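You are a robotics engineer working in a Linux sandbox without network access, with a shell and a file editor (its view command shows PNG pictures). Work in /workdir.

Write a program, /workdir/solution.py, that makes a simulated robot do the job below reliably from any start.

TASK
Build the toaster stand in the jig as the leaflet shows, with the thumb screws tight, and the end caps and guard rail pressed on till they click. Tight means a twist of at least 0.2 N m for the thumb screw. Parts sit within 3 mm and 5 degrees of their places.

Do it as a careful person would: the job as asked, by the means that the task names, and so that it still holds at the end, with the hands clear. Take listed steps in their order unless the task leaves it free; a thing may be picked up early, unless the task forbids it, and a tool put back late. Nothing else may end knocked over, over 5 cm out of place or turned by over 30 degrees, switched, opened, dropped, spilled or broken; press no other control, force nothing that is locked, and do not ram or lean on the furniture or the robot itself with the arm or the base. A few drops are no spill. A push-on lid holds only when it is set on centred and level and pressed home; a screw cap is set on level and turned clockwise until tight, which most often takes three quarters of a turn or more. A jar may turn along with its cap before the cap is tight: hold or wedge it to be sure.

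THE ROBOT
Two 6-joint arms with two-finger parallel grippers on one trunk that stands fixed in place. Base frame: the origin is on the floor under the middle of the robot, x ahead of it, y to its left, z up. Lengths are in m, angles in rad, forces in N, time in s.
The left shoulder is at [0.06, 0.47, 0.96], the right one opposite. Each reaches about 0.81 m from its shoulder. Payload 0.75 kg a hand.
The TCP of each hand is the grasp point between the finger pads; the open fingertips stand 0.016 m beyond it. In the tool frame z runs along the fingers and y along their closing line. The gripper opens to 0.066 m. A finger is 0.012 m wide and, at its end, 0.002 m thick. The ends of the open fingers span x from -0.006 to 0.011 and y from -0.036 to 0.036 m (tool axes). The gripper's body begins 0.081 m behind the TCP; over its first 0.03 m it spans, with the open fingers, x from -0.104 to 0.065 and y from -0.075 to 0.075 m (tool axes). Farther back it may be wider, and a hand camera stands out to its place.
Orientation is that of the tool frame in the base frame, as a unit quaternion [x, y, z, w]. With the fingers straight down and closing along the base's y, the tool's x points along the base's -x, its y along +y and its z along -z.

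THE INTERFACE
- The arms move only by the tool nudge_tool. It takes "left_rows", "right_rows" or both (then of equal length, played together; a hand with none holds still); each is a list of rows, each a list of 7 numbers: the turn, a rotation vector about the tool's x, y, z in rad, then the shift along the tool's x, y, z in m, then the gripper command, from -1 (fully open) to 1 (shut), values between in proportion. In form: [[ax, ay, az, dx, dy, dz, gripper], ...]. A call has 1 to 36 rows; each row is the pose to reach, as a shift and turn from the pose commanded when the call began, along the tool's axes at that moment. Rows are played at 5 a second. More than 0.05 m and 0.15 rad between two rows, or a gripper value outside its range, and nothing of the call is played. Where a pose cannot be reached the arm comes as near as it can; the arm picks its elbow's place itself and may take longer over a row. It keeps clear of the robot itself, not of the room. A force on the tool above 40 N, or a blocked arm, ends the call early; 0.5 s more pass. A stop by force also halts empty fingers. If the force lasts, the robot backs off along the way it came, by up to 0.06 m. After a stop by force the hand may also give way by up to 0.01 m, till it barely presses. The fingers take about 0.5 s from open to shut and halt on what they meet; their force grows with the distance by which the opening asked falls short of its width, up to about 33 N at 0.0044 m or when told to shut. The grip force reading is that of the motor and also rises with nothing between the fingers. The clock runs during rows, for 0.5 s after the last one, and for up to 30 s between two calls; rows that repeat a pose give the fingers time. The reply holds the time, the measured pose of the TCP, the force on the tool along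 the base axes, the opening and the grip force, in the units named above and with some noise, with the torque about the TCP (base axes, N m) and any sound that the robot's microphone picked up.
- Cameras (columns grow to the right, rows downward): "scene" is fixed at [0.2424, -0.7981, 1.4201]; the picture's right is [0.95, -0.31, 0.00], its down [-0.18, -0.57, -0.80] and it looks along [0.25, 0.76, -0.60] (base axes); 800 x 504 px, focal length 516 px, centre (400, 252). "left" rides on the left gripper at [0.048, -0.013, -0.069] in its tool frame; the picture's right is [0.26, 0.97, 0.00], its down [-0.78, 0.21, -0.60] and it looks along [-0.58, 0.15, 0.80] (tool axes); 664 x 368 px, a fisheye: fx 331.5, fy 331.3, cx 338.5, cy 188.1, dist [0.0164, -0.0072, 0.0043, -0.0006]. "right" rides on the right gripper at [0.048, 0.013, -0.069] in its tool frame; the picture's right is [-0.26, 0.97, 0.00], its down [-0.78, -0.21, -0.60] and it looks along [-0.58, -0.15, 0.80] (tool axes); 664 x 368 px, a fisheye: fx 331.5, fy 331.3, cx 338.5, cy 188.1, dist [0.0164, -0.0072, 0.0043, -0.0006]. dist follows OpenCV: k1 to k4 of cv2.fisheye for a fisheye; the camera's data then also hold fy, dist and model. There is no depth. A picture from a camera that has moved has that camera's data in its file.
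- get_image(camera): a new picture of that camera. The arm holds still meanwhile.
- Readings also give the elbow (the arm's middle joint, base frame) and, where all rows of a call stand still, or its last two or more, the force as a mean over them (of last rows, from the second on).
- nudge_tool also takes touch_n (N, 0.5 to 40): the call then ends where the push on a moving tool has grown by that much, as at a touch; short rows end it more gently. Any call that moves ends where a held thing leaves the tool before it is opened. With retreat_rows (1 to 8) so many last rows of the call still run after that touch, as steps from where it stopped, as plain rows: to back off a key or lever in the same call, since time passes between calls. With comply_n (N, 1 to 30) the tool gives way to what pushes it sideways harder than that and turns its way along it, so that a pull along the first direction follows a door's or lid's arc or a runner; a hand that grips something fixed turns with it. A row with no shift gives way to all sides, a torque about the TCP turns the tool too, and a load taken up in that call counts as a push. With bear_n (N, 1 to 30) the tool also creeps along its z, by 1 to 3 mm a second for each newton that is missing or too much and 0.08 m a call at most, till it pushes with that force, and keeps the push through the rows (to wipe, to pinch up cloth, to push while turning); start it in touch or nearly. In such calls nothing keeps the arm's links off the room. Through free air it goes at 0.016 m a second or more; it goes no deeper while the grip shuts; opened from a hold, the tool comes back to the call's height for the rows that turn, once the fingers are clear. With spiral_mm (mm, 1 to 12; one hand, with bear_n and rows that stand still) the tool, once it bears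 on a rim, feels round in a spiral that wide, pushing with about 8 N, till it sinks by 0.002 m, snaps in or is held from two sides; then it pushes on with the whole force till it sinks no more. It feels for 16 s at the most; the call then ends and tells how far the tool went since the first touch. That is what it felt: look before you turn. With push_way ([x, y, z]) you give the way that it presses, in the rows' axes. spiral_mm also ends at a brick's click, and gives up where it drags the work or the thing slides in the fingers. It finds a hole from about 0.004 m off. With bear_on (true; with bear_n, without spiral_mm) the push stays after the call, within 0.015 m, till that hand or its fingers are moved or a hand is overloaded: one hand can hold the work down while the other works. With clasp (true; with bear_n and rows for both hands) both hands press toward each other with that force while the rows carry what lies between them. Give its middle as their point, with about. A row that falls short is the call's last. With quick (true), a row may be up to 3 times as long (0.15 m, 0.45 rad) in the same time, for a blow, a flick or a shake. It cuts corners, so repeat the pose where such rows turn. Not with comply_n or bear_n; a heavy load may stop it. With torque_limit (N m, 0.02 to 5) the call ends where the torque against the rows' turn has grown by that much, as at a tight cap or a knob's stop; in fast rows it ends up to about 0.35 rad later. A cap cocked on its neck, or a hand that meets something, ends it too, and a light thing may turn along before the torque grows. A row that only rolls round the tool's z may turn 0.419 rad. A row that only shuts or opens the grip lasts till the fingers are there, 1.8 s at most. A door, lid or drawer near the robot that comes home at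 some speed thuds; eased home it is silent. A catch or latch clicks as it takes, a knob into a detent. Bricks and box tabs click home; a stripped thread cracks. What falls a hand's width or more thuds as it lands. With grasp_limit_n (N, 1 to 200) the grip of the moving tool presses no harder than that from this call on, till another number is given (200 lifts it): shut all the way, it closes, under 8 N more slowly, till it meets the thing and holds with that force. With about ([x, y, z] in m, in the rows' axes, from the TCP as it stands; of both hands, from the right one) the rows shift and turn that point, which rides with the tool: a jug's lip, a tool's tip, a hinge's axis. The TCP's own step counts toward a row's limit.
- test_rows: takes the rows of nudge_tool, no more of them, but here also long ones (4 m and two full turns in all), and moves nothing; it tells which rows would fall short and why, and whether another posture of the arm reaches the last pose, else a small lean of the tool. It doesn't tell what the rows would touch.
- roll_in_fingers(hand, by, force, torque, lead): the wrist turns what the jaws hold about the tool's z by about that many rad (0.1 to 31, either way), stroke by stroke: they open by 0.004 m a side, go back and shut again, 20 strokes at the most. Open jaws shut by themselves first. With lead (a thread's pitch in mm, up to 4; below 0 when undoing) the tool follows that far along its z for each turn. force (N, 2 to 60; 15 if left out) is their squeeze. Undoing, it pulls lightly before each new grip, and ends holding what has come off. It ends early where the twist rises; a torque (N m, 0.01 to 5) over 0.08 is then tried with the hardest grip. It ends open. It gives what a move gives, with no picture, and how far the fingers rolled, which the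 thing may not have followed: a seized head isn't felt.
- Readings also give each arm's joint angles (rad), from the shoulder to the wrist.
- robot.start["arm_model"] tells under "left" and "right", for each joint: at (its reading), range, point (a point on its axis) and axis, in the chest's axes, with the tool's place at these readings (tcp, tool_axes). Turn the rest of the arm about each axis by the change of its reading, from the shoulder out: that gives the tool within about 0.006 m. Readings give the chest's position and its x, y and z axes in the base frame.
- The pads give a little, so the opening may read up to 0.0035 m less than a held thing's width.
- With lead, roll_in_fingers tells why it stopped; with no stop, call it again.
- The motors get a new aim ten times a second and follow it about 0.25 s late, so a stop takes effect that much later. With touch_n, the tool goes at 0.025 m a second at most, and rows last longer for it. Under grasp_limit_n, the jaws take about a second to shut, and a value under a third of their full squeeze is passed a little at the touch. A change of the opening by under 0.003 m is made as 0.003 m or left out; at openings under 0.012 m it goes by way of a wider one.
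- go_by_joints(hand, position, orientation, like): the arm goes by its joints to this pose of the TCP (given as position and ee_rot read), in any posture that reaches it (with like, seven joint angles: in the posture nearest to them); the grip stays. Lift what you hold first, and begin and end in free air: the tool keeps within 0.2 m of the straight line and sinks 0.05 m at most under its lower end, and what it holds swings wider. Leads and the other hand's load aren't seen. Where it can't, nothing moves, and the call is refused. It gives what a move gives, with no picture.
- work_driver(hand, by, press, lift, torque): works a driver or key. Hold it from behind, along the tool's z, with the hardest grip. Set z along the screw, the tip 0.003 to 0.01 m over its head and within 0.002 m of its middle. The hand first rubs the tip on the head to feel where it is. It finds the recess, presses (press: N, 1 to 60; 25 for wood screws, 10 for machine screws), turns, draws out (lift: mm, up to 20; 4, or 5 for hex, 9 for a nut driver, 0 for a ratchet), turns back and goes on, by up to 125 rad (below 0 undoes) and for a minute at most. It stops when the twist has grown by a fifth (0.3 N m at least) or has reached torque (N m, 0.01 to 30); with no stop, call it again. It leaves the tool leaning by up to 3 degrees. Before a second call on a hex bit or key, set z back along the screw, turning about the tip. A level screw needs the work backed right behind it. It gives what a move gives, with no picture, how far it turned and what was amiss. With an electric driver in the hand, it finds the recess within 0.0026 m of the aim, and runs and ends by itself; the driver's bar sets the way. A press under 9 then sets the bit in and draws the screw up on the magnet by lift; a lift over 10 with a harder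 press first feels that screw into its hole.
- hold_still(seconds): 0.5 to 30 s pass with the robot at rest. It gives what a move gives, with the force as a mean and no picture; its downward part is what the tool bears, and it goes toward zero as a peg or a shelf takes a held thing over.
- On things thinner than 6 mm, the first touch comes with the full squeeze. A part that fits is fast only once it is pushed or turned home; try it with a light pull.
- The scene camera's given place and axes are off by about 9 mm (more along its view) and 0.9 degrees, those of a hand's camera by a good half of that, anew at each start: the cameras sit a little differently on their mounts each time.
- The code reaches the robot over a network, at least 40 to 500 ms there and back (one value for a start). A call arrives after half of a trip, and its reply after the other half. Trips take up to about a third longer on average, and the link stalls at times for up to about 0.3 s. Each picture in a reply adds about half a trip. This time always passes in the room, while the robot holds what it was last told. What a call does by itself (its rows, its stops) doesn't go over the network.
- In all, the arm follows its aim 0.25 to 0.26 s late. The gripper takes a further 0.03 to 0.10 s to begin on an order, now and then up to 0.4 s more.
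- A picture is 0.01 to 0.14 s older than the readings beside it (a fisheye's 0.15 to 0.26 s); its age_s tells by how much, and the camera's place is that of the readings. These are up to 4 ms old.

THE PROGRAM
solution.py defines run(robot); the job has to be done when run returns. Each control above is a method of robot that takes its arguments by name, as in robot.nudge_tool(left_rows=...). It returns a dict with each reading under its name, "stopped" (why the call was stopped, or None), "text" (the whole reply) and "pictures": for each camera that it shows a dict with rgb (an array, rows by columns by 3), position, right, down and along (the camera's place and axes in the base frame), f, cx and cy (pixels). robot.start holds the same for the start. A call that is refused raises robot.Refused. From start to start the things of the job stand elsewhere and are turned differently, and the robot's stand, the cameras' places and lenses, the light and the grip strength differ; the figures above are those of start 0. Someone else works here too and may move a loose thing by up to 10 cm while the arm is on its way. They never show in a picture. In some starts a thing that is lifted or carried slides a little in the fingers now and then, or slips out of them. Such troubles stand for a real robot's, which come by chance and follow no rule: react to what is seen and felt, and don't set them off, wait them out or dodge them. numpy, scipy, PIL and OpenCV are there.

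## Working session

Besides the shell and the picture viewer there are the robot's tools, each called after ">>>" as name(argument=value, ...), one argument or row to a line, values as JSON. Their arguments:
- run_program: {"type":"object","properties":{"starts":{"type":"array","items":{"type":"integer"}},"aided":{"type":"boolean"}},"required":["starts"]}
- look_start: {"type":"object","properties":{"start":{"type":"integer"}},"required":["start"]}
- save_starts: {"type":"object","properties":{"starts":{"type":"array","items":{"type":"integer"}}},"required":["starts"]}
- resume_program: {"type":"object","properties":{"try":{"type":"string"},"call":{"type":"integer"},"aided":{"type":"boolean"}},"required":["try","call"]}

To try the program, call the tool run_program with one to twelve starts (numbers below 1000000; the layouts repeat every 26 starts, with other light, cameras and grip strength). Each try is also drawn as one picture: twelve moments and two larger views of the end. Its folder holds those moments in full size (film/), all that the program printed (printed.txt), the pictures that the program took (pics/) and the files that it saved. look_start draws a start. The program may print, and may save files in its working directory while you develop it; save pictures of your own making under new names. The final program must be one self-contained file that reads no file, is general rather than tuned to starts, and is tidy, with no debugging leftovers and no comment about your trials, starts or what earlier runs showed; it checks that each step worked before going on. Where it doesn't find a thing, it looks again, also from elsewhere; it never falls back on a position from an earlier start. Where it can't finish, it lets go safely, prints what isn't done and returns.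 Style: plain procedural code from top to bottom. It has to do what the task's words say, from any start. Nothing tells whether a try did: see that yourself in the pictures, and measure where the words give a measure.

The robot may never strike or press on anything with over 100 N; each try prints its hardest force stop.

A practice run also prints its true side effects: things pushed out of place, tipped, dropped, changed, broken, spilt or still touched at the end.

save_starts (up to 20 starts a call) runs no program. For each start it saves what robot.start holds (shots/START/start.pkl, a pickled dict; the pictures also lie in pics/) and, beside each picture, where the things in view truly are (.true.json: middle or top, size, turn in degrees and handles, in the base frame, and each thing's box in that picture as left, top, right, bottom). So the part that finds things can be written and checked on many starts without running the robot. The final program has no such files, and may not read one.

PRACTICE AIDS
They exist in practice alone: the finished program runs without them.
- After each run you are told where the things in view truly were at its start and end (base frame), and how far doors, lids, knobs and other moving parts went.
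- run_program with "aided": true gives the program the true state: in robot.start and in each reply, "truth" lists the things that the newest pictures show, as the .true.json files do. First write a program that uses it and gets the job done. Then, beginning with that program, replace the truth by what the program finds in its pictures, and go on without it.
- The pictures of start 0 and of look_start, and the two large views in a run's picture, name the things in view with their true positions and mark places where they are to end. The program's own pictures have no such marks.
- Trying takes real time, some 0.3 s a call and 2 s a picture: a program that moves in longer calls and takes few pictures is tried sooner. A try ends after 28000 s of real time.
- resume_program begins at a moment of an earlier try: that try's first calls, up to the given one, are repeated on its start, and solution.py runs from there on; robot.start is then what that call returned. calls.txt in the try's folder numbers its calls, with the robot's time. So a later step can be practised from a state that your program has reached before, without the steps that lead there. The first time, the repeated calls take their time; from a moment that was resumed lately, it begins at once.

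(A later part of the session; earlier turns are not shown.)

```bash
cd /workdir && cat src/z_job.py
```

```text
# ---------------------------------------------------------------- the job

EASY_REACH, FARTHEST_SLIDE = 0.764, 0.044
LARGE = ((("shelf", "frame"), 0.22), (("frame tray", "shelf tray", "small tray"), 0.07), (("brace", "rail"), 0.08))


def first_look():
    """Find the jig in the pictures of the start, or else in new ones; gives it and the pictures."""
    views = [picture_of(camera, world.robot.start) for camera in ("scene", *HANDS)]
    for view in views[1:]:
        measure_fingers(view)
    world.walls = [(shape([box(700, 0, 450, 900, 0, 1000 * TABLE + 230, "plain")]), np.eye(4))]
    for step in range(4):
        if jig_from(views) is not None:
            jig = add_thing("jig", jig_from(views), size_of((0.02, 0.02, 4), (20, 20, 0.1)))
            for view in views:
                take_sockets(view, jig)
            return jig, views
        for arm in world.arms.values():
            views += views_of(arm, (0.55, -0.15 * step * arm.sign, TABLE), 1, 0.35, 0.5, fit=False)
            park(arm)
        views.append(picture_of("scene"))
    raise Trouble("the jig is not to be seen")


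def find_large(jig, views, fresh):
    """Get to know the arms' errors from the jig in fresh pictures, and find the large things in all of them."""
    shown = [take_sockets(view, jig) for view in fresh]
    for view in [fresh[k] for k in np.argsort(shown)[::-1] if shown[k]] + fresh:
        measure_things(view, world.things)
    x, y, _ = jig.pose[:3, 3]
    for kinds, top in LARGE * 2:
        search_in(kinds, views, (0.22, y - 0.62, TABLE + 0.002), (x + 0.17, y + 0.62, TABLE + top), 0.005)


def find_small(jig, views):
    middle = jig.pose[:3, 3]
    search_in(["small tray"], views, middle + (-0.35, -0.25, 0.002), middle + (-0.06, 0.25, 0.07), 0.005)
    for kinds in (("cap", "screw"), ("hook",)):
        search_in(kinds, views, middle + (-0.33, -0.25, 0.002), middle + (-0.06, 0.25, 0.09), 0.0025)


def survey():
    """Look the table over, first from high above, and find the parts and their trays."""
    jig, _ = first_look()
    J, wide, close = jig.pose.copy(), [], []
    leaflet = (shape([box(300, 0, 140, 260, 0, 330, "plain")]), J)
    world.walls = [leaflet, (shape([box(0, 0, 400, 900, 0, 230, "plain")]), J)]
    park(world.arms["left"])
    for _ in range(3):
        fresh = []
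        for arm in reversed(world.arms.values()):
            for spot, count in (((-0.03, 0, 0.02), 2), ((-0.09, -0.36 * arm.sign, 0.06), 3)):
                fresh += views_of(arm, carry(J, spot), count, 0.3, 0.42, wide, 50 * DEG, fit=False)
            park(arm)
        fresh.append(picture_of("scene"))
        wide += fresh
        find_large(jig, wide, fresh)
        if not missing(kind for kinds, _ in LARGE for kind in kinds):
            break
    world.walls = [leaflet, (shape([box(-200, 0, 100, 220, 0, 65, "plain")]), J)]
    for _ in range(2):
        for arm in reversed(world.arms.values()):
            close += views_of(arm, carry(J, (-0.2, -0.09 * arm.sign, 0.02)), 3, 0.19, 0.26, close, 55 * DEG)
            park(arm)
        find_small(jig, close + wide[:10])
        if not missing(SMALL):
            break
    world.walls = [leaflet]


def seek_round(kind, spot, count):
    """Look round a spot, on the shelf if that is there and on the table, for the missing things of a kind."""
    known, small, views, walls = len(things_of(kind)), kind in SMALL, [], world.walls
    reach, top, pitch = (0.15, 0.09, 0.0025) if small else (0.32, 0.24, 0.005)
    levels = [place(shelf)[2, 3] + 0.004 for shelf in things_of("shelf")
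              if shelf.done and gap_to(np.array([[*spot[:2], place(shelf)[2, 3], 0]]), shelf.form, place(shelf))[0] < 0.01]
    for level in (*levels, TABLE):
        target = np.array([*spot[:2], level + 0.02])
        if not small:
            world.walls = walls + [(shape([box(0, 0, 220, 220, -20, 1000 * np.ptp(FORMS[kind].corners[:, 2]), "plain")]), pose(target))]
        for arm in sorted(world.arms.values(), key=lambda arm: norm(arm.shoulder - target)):
            if len(views) < count and not arm.held:
                if not other_arm(arm).held:
                    park(other_arm(arm))
                views += views_of(arm, target, count - len(views), *((0.15, 0.25) if small else (0.3, 0.45)), views, 30 * DEG)
        world.walls = walls
        for view in views: snap(view)  #D
        if views:
            search_in([kind], views, target - (reach, reach, 0.018), target + (reach, reach, top), pitch)
        if len(things_of(kind)) > known:
            return True
        count += 3
    return False


def seek(kind):
    """Look for a missing thing, first where such things were lost or seemed to be, then all over the table."""
    J = place(things_of("jig")[0])
    hints = [middle_of(FORMS[kind], lost.pose) for lost in world.lost[::-1] if lost.kind == kind][:3]
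    first = hints[0] if hints else carry(J, (-0.22, 0, 0))
    steps = itertools.product((-0.22, 0, 0.2), np.arange(-3, 4) * 0.16) if kind in SMALL else [(-0.05, y) for y in (-0.35, 0, 0.35)]
    spots = sorted((carry(J, (x, y, 0)) for x, y in steps), key=lambda spot: norm((spot - first)[:2]))
    return any(seek_round(kind, spot, 4 if k < 3 else 3) for k, spot in enumerate(hints + spots))


def mount(plan):
    """Set the held part into a seat and leave it there; it stays for good unless it is only lodged."""
    arm, seat, turns, clicks = plan.last.arm, plan.to.seat, plan.to.turns, world.clicks
    thing = arm.held
    set_in(arm, seat, turns)
    for_good = plan.way != "lodge" or seat.kind == "cap" and world.clicks > clicks
    if for_good and seat.kind == "screw":
        start_thread(arm, seat)
    clicked = for_good and seat.kind in ("cap", "rail") and (world.clicks > clicks or press(arm, carry(arm.pose, PADS), (8, 14, 20, 26, 32)))
    if seat.kind == "rail" and not clicked and has_gone_astray(arm, seat, turns):
        lift_off(arm, seat, turns)
        raise Trouble("it has slid off its bushes")
    glide(arm, arm.pose, free=False)
    let_go(arm, arm.width + 2 * plan.last.margin, seat.base)
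    seat.fast = clicked
    if clicked:
        set_place(thing, goal_of(seat, turns), slack_of(thing, goal_of(seat, turns), 0.7), seat.base)
    elif not seen_in(arm, thing, seat, turns):
        raise Trouble("it is not in its seat")
    thing.lodged = True
    if for_good:
        note_seated(thing, seat, turns)


def note_seated(thing, seat, turns):
    seat.thing, seat.turns, seat.fast, thing.done = thing, turns, seat.fast or seat.kind not in RESTING, True
    attach(thing, seat.base)


def next_move(seats, shunned):
    """The part that is easiest to get into one of these seats, and the plan for it; a tight plan only if need be."""
    tray = seats[0].base if "tray" in seats[0].base.kind else False
    things = [arm.held for arm in world.arms.values() if arm.held]
    things = things or [each for each in things_of(seats[0].kind) if not each.done and each.parent is not tray]
    for world.boldness in (0, 0, 1, 2, 2):
        plans = [(plan_for(each, seats, shunned), each) for each in things]
        if any(plan for plan, _ in plans):
            return min([(plan, each) for plan, each in plans if plan], key=lambda pair: pair[0].cost)
    return None, None


def fit_one(seats):
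    """Get one more part into one of these seats; False if that fails again and again."""
    kind, shunned, troubles, lost = seats[0].kind, [], 0, len(world.lost)
    for _ in range(60):
        mark_point(kind)  #D
        plan, holders = None, [arm for arm in world.arms.values() if arm.held]
        try:
            if len(world.lost) > lost and not holders:
                seek_round(kind, middle_of(FORMS[kind], world.lost[-1].pose), 4)
                lost = len(world.lost)
            for thing, goal in itertools.product(things_of(kind), ways_into(seats)):
                if not thing.done and not in_hand(thing) and misfit(goal.seat, place(thing)) < 1:
                    note_seated(thing, goal.seat, min(ways_into([goal.seat]), key=lambda way: norm(way.pose - place(thing))).turns)
                    return True
            plan, thing = next_move(seats, shunned)
            trace("PLAN", *((thing.name, plan_text(thing, plan), world.boldness) if plan else ["none"]))  #D
            if not plan and holders:
                set_aside(holders[0])
                raise Trouble("it cannot be set in as it is held")
            if not plan:
                if not missing([kind]) or not seek(kind):
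                    return False
                lost = len(world.lost)
            elif plan.way == "draw":
                draw_forth(thing, plan.first)
            elif plan.way == "rake":
                rake(thing, plan)
            elif not holders:
                pick_up(thing, plan.first)
            elif plan.way == "hand over":
                pass_over(thing, plan)
            elif plan.way == "put down":
                put_down(plan.first.arm, plan.to.pose, plan.last.margin)
            else:
                mount(plan)
                if thing.done:
                    return True
        except Trouble as trouble:
            print(f"{seats[0].name if len(seats) == 1 else kind}: {trouble}")
            trace("TROUBLE", trouble)  #D
            troubles += 1
            if plan and (not holders or plan.way == "hand over"):
                shunned.append(plan.last if holders else plan.first)
            if troubles > 13:
                break
    return False


def try_thrice(name, action, *arguments):
    """Do something, up to three times if it goes wrong; False if it never works."""
    for _ in range(3):
        try:
            mark_point(action.__name__)  #D
            action(*arguments)
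            return True
        except Trouble as trouble:
            print(f"{name}: {trouble}")
            trace("TROUBLE", trouble)  #D
    return False


def fasten(seat):
    return seat.fast or try_thrice(seat.name, tighten if seat.kind == "screw" else press_on_top, seat)


def draw_shelf():
    if missing(["shelf"]) and not seek("shelf"):
        raise Trouble("it is not to be seen")
    shelf = things_of("shelf")[0]
    for world.boldness in range(3):
        plan = drawing_plan(shelf, [place(shelf), drawn_forth(place(shelf))])
        if plan:
            trace("PLAN", plan_text(shelf, plan), world.boldness)  #D
            return draw_forth(shelf, plan.first)


def tidy_brace(brace):
    tray = things_of("frame tray")[0]
    places = [seat("brace", "place in the tray", tray, at) for at in TRAY_PLACES["brace"][2]]
    fit_one([max(places, key=lambda each: min(abs(goal_of(each) - place(other))[1, 3] for other in things_of("brace")))])
    for other in things_of("brace"):
        other.done = other.lodged = False


def lies_astray(thing):
    """Whether a loose hook is beside or behind the small tray, where the stand would bar the way to it."""
    x, y, _ = carry(inverse(things_of("small tray")[0].pose), middle_of(thing.form, place(thing))) / MM
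    return not thing.done and (x > 88 or x > 55 and abs(y) > 178)


def tidy_hook():
    """Bring a stray hook into the small tray."""
    holders = [arm for arm in world.arms.values() if arm.held]
    if holders:
        set_aside(holders[0])
    if missing(["hook"]) and world.lost:
        seek_round("hook", middle_of(FORMS["hook"], world.lost[-1].pose), 4)
    for hook in filter(lies_astray, things_of("hook")):
        for world.boldness in (0, 1, 2):
            plan = plan_move(hook, stations_for(hook) or [Record(pose=place(hook), seat=None, cost=np.inf)], [], (), simple=True)
            if plan:
                trace("PLAN", hook.name, plan_text(hook, plan), world.boldness)  #D
                if plan.way == "rake":
                    rake(hook, plan)
                    raise Trouble("it had to be raked out")
                pick_up(hook, plan.first)
                plan = plan_move(hook, stations_for(hook) or [plan.to], [], (), simple=True)
                put_down(plan.first.arm, plan.to.pose, plan.last.margin) if plan else set_aside(in_hand(hook))
                break


def clear_the_way():
    """Move what the stand would bar the way to: the shelf is drawn forth, stray parts go back onto their trays."""
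    try_thrice("shelf", draw_shelf)
    J = place(things_of("jig")[0])
    if things_of("small tray"):
        try_thrice("hook", tidy_hook)
    for brace in things_of("brace") * len(things_of("frame tray")):
        if brace.parent is None and (abs(carry(inverse(J), place(brace)[:3, 3])[:2]) < (0.17, 0.205)).all():
            tidy_brace(brace)


def bring_within_reach(seats):
    """If a seat is too far for either arm, the arm that is nearer to the jig draws it toward itself."""
    def way_from(point, arm):
        return (true_shoulder(arm) - point) * (1, 1, 0)

    jig, arms = things_of("jig")[0], list(world.arms.values())
    points = [goal_of(seat)[:3, 3] for seat in seats]
    far = max(points, key=lambda point: min(norm(way_from(point, arm)) for arm in arms))
    arm = min(arms, key=lambda arm: norm(way_from(jig.pose[:3, 3], arm)))
    socket = np.array([-POST_X, -arm.sign * FRAME_Y, 30]) * MM
    if min(norm(way_from(far, each)) for each in arms) > EASY_REACH + 0.012:
        way = unit(unit(way_from(far, arm)) + unit(jig.pose[:3, :3] @ socket * (1, 1, 0)))
        length = min(1.1 * (norm(way_from(far, arm)) - EASY_REACH), FARTHEST_SLIDE)
        try_thrice("jig", slide_jig, socket, carry(jig.home, socket) + length * way)


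def build():
    """Take the steps of the leaflet in their order, as far as they succeed."""
    for kind in DEPTHS:
        if not any(seat.kind == kind for seat in world.seats):
            world.seats += seats_for(kind)
        seats = [seat for seat in world.seats if seat.kind == kind]
        if kind == "cap" and not all(seat.thing for seat in seats):
            bring_within_reach(seats)
        for _ in seats:
            free = [seat for seat in seats if not seat.thing]
            if free and not fit_one(free if kind == "hook" else free[:1]):
                return False
            if not all(fasten(seat) for seat in seats if seat.thing):
                return False
    return True


def inspect():
    """Look the finished stand over; a seat whose part is not in it counts as free again."""
    shelf, views = mounted("shelf")[0], []
    for arm in world.arms.values():
        views += views_of(arm, carry(place(shelf), (POCKET_X * MM, -0.05 * arm.sign, 0)), 1, 0.2, 0.3, lowest=20 * DEG)
        park(arm)
    for seat in world.seats:
        thing = seat.thing
        if any(belies(view, thing) for view in views) and not any(shows(view, thing) for view in views):
            arm = min(world.arms.values(), key=lambda arm: norm(arm.shoulder - place(thing)[:3, 3]))
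            if seat.kind == "hook" and not seen_in(arm, thing, seat, seat.turns):
                seat.thing, seat.fast, thing.done = None, False, False
    return all(seat.thing for seat in world.seats)


def stand_clear():
    for arm in world.arms.values():
        try:
            if arm.held:
                set_aside(arm)
            park(arm)
        except Trouble as trouble:
            print(f"{arm.name} hand: {trouble}")


def report():
    undone = [seat.name + (" (not fast)" if seat.thing else "") for seat in world.seats if not (seat.thing and seat.fast)]
    undone += [f"{kind} step" for kind in DEPTHS if not any(seat.kind == kind for seat in world.seats)]
    print("Not done: " + ", ".join(undone) if undone else "The toaster stand is built.")


def run(robot):
    set_up(robot)
    try:
        survey()
        clear_the_way()
        for _ in range(3):
            if not build() or inspect():
                break
    except Trouble as trouble:
        print(trouble)
    stand_clear()
    report()
```

```bash
cd /workdir && cat src/a_base.py src/b_forms.py
```

```text
import itertools
import os

os.environ.setdefault("OPENBLAS_NUM_THREADS", "1")

from types import SimpleNamespace as Record

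import cv2
import numpy as np
from scipy.spatial.distance import cdist
from scipy.spatial.transform import Rotation

cv2.setNumThreads(1)

MM = 0.001
DEG = np.pi / 180
HANDS = ("left", "right")
X, Y, Z = np.eye(3)
RANDOM = np.random.default_rng(0)
def trace(*a): pass  #D
def mark_point(*a): pass  #D


# ---------------------------------------------------------------- poses

def unit(v):
    v = np.asarray(v, float)
    return v / np.maximum(np.linalg.norm(v, axis=-1, keepdims=True), 1e-12)


def norm(v):
    return float(np.linalg.norm(v))


def skew(v):
    return np.array([[0, -v[2], v[1]], [v[2], 0, -v[0]], [-v[1], v[0], 0.0]])


def turn(rotvec):
    return cv2.Rodrigues(np.asarray(rotvec, float))[0]


def rotvec_of(R):
    return Rotation.from_matrix(R).as_rotvec()


def pose(p=(0, 0, 0), R=None):
    T = np.eye(4)
    T[:3, 3] = p
    if R is not None:
        T[:3, :3] = R
    return T


def inverse(T):
    return np.linalg.inv(T)


def carry(T, points):
    return np.asarray(points, float) @ T[:3, :3].T + T[:3, 3]


def shifted(T, shift):
    return pose(T[:3, 3] + shift, T[:3, :3])


def turned(T, rotvec, about=None):
    """T turned in the base frame about a point, by default its own origin."""
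    about = T[:3, 3] if about is None else np.asarray(about)
    R = turn(rotvec)
    return pose(about + R @ (T[:3, 3] - about), R @ T[:3, :3])


def moved(T, step):
    """T after a step: a turn about its origin and a shift, in the base frame."""
    return pose(T[:3, 3] + step[3:], turn(step[:3]) @ T[:3, :3])


def step_between(A, B):
    return np.concatenate([rotvec_of(B[:3, :3] @ A[:3, :3].T), B[:3, 3] - A[:3, 3]])


def step_at(source, target):
    """Matrix that restates a small step about one point as a step about another."""
    M = np.eye(6)
    M[3:, :3] = -skew(np.asarray(target) - source)
    return M


def both(R):
    M = np.zeros((6, 6))
    M[:3, :3] = M[3:, 3:] = R
    return M


def yaw_of(T):
    return float(np.arctan2(T[1, 0], T[0, 0]))


def axes_from(z, y):
    """Axes with this z, and with y as near to the given one as it can be."""
    z = unit(z)
    x = unit(np.cross(y, z))
    return np.column_stack([x, np.cross(z, x), z])


def any_axes(z):
    return axes_from(z, Y if abs(unit(z)[1]) < 0.9 else X)


# ---------------------------------------------------------------- shapes (sizes in mm)

def loft(bottom, top, tone):
    """Convex piece between two outlines with the same number of corners."""
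    n = len(bottom)
    corners = np.vstack([bottom, top]).astype(float) * MM
    faces = [list(range(n)), list(range(n, 2 * n))]
    faces += [[i, (i + 1) % n, n + (i + 1) % n, n + i] for i in range(n)]
    middle = corners.mean(0)
    planes = []
    for face in faces:
        c = corners[face] - corners[face].mean(0)
        normal = unit(np.cross(c, np.roll(c, -1, 0)).sum(0))
        normal *= np.sign(normal @ (corners[face].mean(0) - middle))
        planes.append([*normal, (corners[face] @ normal).mean()])
    planes = np.array(planes)
    edges = []
    for i in range(n):
        j = (i + 1) % n
        edges += [(i, j, 0, 2 + i), (n + i, n + j, 1, 2 + i), (i, n + i, 2 + (i - 1) % n, 2 + i)]
    lines = [(corners[a], corners[b], planes[f, :3], planes[g, :3]) for a, b, f, g in edges]
    return Record(corners=corners, planes=planes, lines=lines, tone=tone, rounding=0.0, smooth=False)


def oblong(x, y, half_x, half_y, z):
    return [(x + a * half_x, y + b * half_y, z) for a, b in ((-1, -1), (1, -1), (1, 1), (-1, 1))]


def box(x, y, half_x, half_y, low, high, tone):
    return loft(oblong(x, y, half_x, half_y, low), oblong(x, y, half_x, half_y, high), tone)


def circle(centre, radius, axis=Z, n=20):
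    a = np.arange(n) * 2 * np.pi / n
    return np.asarray(centre) + radius * np.column_stack([np.cos(a), np.sin(a), 0 * a]) @ any_axes(axis).T


def rod(a, b, radius, tone, end_radius=None, n=20):
    axis = np.subtract(b, a)
    piece = loft(circle(a, radius, axis, n), circle(b, end_radius or radius, axis, n), tone)
    piece.rounding, piece.smooth = radius * MM if norm(axis[:2]) == 0 else 0.0, tone != "brass"
    return piece


def mark(outline, normal=Z, closed=True):
    """Outline drawn on a face, such as the rim of a hole."""
    c = np.asarray(outline, float) * MM
    lines = [(a, b, normal, normal) for a, b in zip(c, np.roll(c, -1, 0) if closed else c[1:])]
    return Record(corners=c, planes=None, lines=lines, tone="mark", smooth=False)


TONES = ("mark", "dark", "orange", "teal", "brass", "white", "steel", "wood", "plain")
TONE_WEIGHTS = np.array([0, 0.7, 4, 2, 1, 0.5, 0, 0.7, 0])


def scattered(points, count):
    """Some of the points, as far from each other as can be."""
    chosen, gaps = [], np.linalg.norm(points - points.mean(0), axis=1)
    for _ in range(count):
        chosen.append(points[gaps.argmax()])
        gaps = np.minimum(gaps if len(chosen) > 1 else 9, np.linalg.norm(points - chosen[-1], axis=1))
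    return np.array(chosen, np.float32)


def shape(pieces, pitch=1.0):
    """Points along the edges of the pieces, and the planes that bound them."""
    solids = [p for p in pieces if p.planes is not None]
    rows = []
    for piece in pieces:
        own = []
        for a, b, left, right in piece.lines if piece.tone != "plain" else []:
            n = max(1, int(norm(b - a) / (pitch * MM) + 0.4))
            at = a + (np.arange(n)[:, None] + 0.5) / n * (b - a)
            rest = [*unit(b - a), *left, *right, norm(b - a) / n, TONES.index(piece.tone),
                    piece.smooth or 0.8 < left @ right < 0.999]
            own.append(np.hstack([at, np.tile(rest, (n, 1))]))
        if own:
            own = np.vstack(own)
            for other in solids:
                if other is not piece and piece.planes is not None:
                    inside = (own[:, :3] @ other.planes[:, :3].T < other.planes[:, 3] - 0.02 * MM).all(1)
                    own = own[~inside]
            rows.append(own)
    rows = np.vstack(rows) if rows else np.zeros((0, 15))
    planes = np.zeros((len(solids), 12, 4))
    for i, piece in enumerate(solids):
        sides = len(piece.planes) - 2
        kept = [0, 1] + [2 + k * sides // 10 for k in range(10)]
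        planes[i] = piece.planes[kept]
    middles = np.array([p.corners.mean(0) for p in solids])
    radii = np.array([np.linalg.norm(p.corners - m, axis=1).max() for p, m in zip(solids, middles)])
    corners = np.vstack([p.corners for p in pieces])
    boxes = np.array([[*(p.corners.min(0) + p.corners.max(0)) / 2, *np.ptp(p.corners, axis=0) / 2, p.rounding] for p in solids])
    centre = np.average(boxes[:, :3], 0, boxes[:, 3:6].prod(1)) if solids else None
    return Record(points=rows[:, :3], tangents=rows[:, 3:6], left=rows[:, 6:9], right=rows[:, 9:12],
                  pitch=rows[:, 12], tone=rows[:, 13].astype(int), smooth=rows[:, 14] > 0,
                  rank=(np.arange(len(rows)) * 0.618034) % 1, planes=planes, middles=middles, radii=radii, centre=centre,
                  corners=corners, boxes=boxes.astype(np.float32), low=corners.min(0), high=corners.max(0),
                  balls=np.pad(scattered(rows[:, :3], 100), ((0, 0), (0, 1))) if len(rows) else None)


def middle_of(form, T):
    return carry(T, (form.low + form.high) / 2)


def placed_planes(form, T):
    normals = form.planes[..., :3] @ T[:3, :3].T
    return np.concatenate([normals, form.planes[..., 3:] + (normals @ T[:3, 3])[..., None]], -1)


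def gather(placed):
    """The convex pieces of several placed shapes in one record."""
    if not placed:
        return Record(planes=np.zeros((0, 12, 4)), middles=np.zeros((0, 3)), radii=np.zeros(0))
    return Record(planes=np.concatenate([placed_planes(f, T) for f, T in placed]),
                  middles=np.vstack([carry(T, f.middles) for f, T in placed]),
                  radii=np.concatenate([f.radii for f, _ in placed]))


def joined(*records):
    return Record(**{name: np.concatenate([getattr(record, name) for record in records]) for name in vars(records[0])})


def crossings(eye, rays, length, pieces, margin):
    """How far each ray goes before it enters a piece, grown by the margin; its length if it enters none."""
    to = pieces.middles - eye
    along = rays @ to.T
    reach = pieces.radii + max(margin, 0) * 3
    near = ((to ** 2).sum(1) - along ** 2 < reach ** 2) & (along - reach < length[:, None]) & (along > -reach)
    i, k = np.nonzero(near)
    room = (pieces.planes[..., 3] + margin - pieces.planes[..., :3] @ eye)[k]
    rate = np.einsum("nfc,nc->nf", pieces.planes[k, :, :3], rays[i])
    at = room / np.where(np.abs(rate) < 1e-9, 1e-9, rate)
    enter = np.where(rate <= -1e-9, at, 0).max(1)
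    leave = np.where(rate > -1e-9, at, 9).min(1)
    out = length.copy()
    np.minimum.at(out, i[enter < leave], enter[enter < leave])
    return out


def hidden(eye, points, pieces, margin):
    """Which points lie behind a piece, grown by the margin, as seen from the eye."""
    length = np.linalg.norm(points - eye, axis=1)
    return crossings(eye, unit(points - eye), length, pieces, margin) < length - 0.5 * MM - 2 * max(margin, 0)


# ---------------------------------------------------------------- the things (sizes in mm, z up)

TABLE = 0.74
SIDES = (-1, 1)
SMALL = ("cap", "screw", "hook")
POST_X, FRAME_Y = 102.5, 140
SOCKETS = np.array([(x * POST_X, y * FRAME_Y, 30) for x in SIDES for y in SIDES]) * MM
BRACE_X = (60, 0, -60)
SCREW_X = 45
BUSH_X, BUSH_Y = 77, 100
POCKET_X, POCKET_PITCH = -98.3, 50


def wire(path, radius, tone="steel"):
    return [rod(a, b, radius, tone) for a, b in zip(path, path[1:])]


def jig_pieces():
    pieces = [box(0, 0, 125, 170, 0, 12, "steel")]
    for x in SIDES:
        for y in SIDES:
            pieces += [box(x * POST_X, y * FRAME_Y, 14, 14, 12, 48, "orange"),
                       mark(oblong(x * POST_X, y * FRAME_Y, 10.2, 10.2, 48))]
    return pieces


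def frame_pieces():
    """The posts stand on z = 0 and the tabs point along y."""
    pieces = [box(x * POST_X, 0, 7.5, 7.5, 0, 205, "dark") for x in SIDES]
    pieces += [box(0, 0, 96, 7.47, low, low + 15, "dark") for low in (46, 155)]
    for x in BRACE_X:
        pieces += [box(x, 16.7, 8, 9.3, 46, 49, "dark"), rod((x, 20, 49), (x, 20, 62), 3, "steel"),
                   rod((x, 20, 62), (x, 20, 67), 3, "steel", 1)]
    pieces += [rod((0, 0, 170), (0, 0, 177), 4, "steel"), rod((0, 0, 177), (0, 0, 182), 4, "steel", 1.3)]
    return pieces + [mark(circle((x * SCREW_X, 0, 170), 3.3)) for x in SIDES]


def brace_pieces():
    return [box(0, 0, 129, 7.5, -7.5, 7.5, "dark")] + [mark(circle((x * 120, 0, 7.5), 3.5)) for x in SIDES]


def shelf_pieces():
    """The pockets are on the side of -x."""
    pieces = [box(0, 0, 91.9, 167.9, 0.1, 4, "dark")]
    for side in SIDES:
        pieces += [box(side * 91, 0, 1, 168, 0, 18, "dark"), box(0, side * 167, 91.97, 1, 0, 18, "dark"),
                   rod((BUSH_X, side * BUSH_Y, 4), (BUSH_X, side * BUSH_Y, 17), 5.7, "steel")]
        pieces += [mark(circle((x * SCREW_X, side * FRAME_Y, 4), 3.8 if x else 4.4)) for x in (-1, 0, 1)]
    for k in range(-2, 3):
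        pieces += [box(POCKET_X, k * POCKET_PITCH, 6.3, 8.5, 4, 18, "steel"),
                   mark(oblong(POCKET_X, k * POCKET_PITCH, 4.4, 6.6, 18))]
    return pieces


def screw_pieces():
    """The collar's underside is at z = 0."""
    return [rod((0, 0, 15), (0, 0, 27), 12.6, "brass"), rod((0, 0, 0), (0, 0, 15), 7, "steel"),
            rod((0, 0, -12), (0, 0, 0), 3, "steel")]


def rail_pieces():
    bend = [(88 + 12 * np.cos(a), 0, 49 + 12 * np.sin(a)) for a in np.linspace(0, np.pi / 2, 4)]
    half = [(100, 0, 0)] + bend
    return wire(half + [(-x, y, z) for x, y, z in half[::-1]], 3)


def hook_pieces():
    """The tab hangs from the origin; the wire is on the side of -x."""
    bend = [(-21 + 10 * np.cos(a), 0, -32 - 10 * np.sin(a)) for a in np.linspace(0, np.pi, 7)]
    return [box(-5, 0, 9.6, 6.9, 0, 13, "white"), box(0, 0, 2.7, 5.1, -16.5, 0, "white"),
            *wire([(-11, 0, 0), *bend, (-31, 0, -24)], 1.5)]


def frame_tray_pieces():
    pieces = [box(0, 30.5, 150, 134.5, 0, 8.3, "wood")]
    for x in SIDES:
        pieces += [box(x * POST_X, y, 14, 14, 8.3, 28, "wood") for y in (-9, -74)]
        pieces.append(box(x * 80, 98, 4, 55, 8.3, 16.5, "wood"))
    return pieces


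def shelf_tray_pieces():
    bushes = [rod((x * BUSH_Y, 143, 8.3), (x * BUSH_Y, 143, 29), 8, "wood") for x in SIDES]
    return [box(0, 28, 175, 135, 0, 8.3, "wood")] + bushes + [box(x * 90, 6.5, 5, 85, 8.3, 20.3, "wood") for x in SIDES]


def small_tray_pieces():
    pieces = [box(32, 0, 55, 175, 0, 8.3, "wood"), box(81.5, 0, 4, 125, 8.3, 58.5, "wood")]
    pieces += [box(71.2, k * POCKET_PITCH, 6.3, 8.5, 44.5, 58.5, "wood") for k in range(-2, 3)]
    return pieces + [rod((0, 153 - 46.3 * k, 8.3), (0, 153 - 46.3 * k, 22.7), 10, "wood") for k in range(4)]


def finger_pieces(side):
    """One finger in the tool's axes, with its tip at y = 0."""
    sections = [(16, -0.3, 9.4, 0, 2.1), (-37, -18.6, 19.8, 5.3, 24), (-41, -20, 26, 5.7, 26),
                (-50, -23, 29.5, 6, 28), (-81, -25, 24, 6, 34)]
    rings = [oblong((a + b) / 2, side * (c + d) / 2, (b - a) / 2, (d - c) / 2, z) for z, a, b, c, d in sections]
    return [loft(a, b, "plain") for a, b in zip(rings, rings[1:])]


def finger_lines(side):
    """The edges of a finger that its own camera sees."""
    lines = [((9.7, 3, 13.4), (18.2, 20.6, -28)), ((8, 0.1, 16), (1.2, 0, 16)), ((-0.9, 0.2, 14.2), (-19.3, 5.1, -39)),
             ((4.1, 2.2, -5.6), (10.6, 5.4, -38.2)), ((1.8, 2.2, -5.9), (-8.9, 5.1, -36.3))]
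    return [mark(np.multiply(line, (1, side, 1)), unit(X - Z), closed=False) for line in lines]


def hand_pieces():
    return [box(0, 0, 30, 75, -108, -81, "plain"), box(0, 0, 28, 32, -215, -108, "plain"),
            box(-80, 0, 24, 22, -132, -86, "plain"), box(-45, 0, 20, 22, -135, -105, "plain")]


FORMS = {
    "jig": shape(jig_pieces(), 1.5),
    "frame": shape(frame_pieces(), 1.5),
    "brace": shape(brace_pieces(), 1.5),
    "shelf": shape(shelf_pieces(), 1.5),
    "screw": shape(screw_pieces(), 0.8),
    "cap": shape([box(0, 0, 10.9, 10.9, 0, 18, "teal"), mark(oblong(0, 0, 8, 8, 0), -Z)], 0.8),
    "rail": shape(rail_pieces(), 1.5),
    "hook": shape(hook_pieces(), 0.8),
    "frame tray": shape(frame_tray_pieces(), 2),
    "shelf tray": shape(shelf_tray_pieces(), 2),
    "small tray": shape(small_tray_pieces(), 2),
    "stand": shape([box(0, 0, 180, 600, 0, 840, "plain")] + [box(60, y * 470, 75, 75, 840, 1000, "plain") for y in SIDES]),
    "hand": shape(hand_pieces()),
    "link": shape([box(0, 0, 32, 32, -10, 300, "plain")]),
}
BRACE_HOLES = shape([mark(circle((x * 120, 0, z * 7.5), 3.5), z * Z) for x in SIDES for z in SIDES], 0.5)
FINGER_HULLS = {side: shape(finger_pieces(side)) for side in SIDES}
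FINGER_LINES = {side: shape(finger_lines(side), 0.5) for side in SIDES}
```

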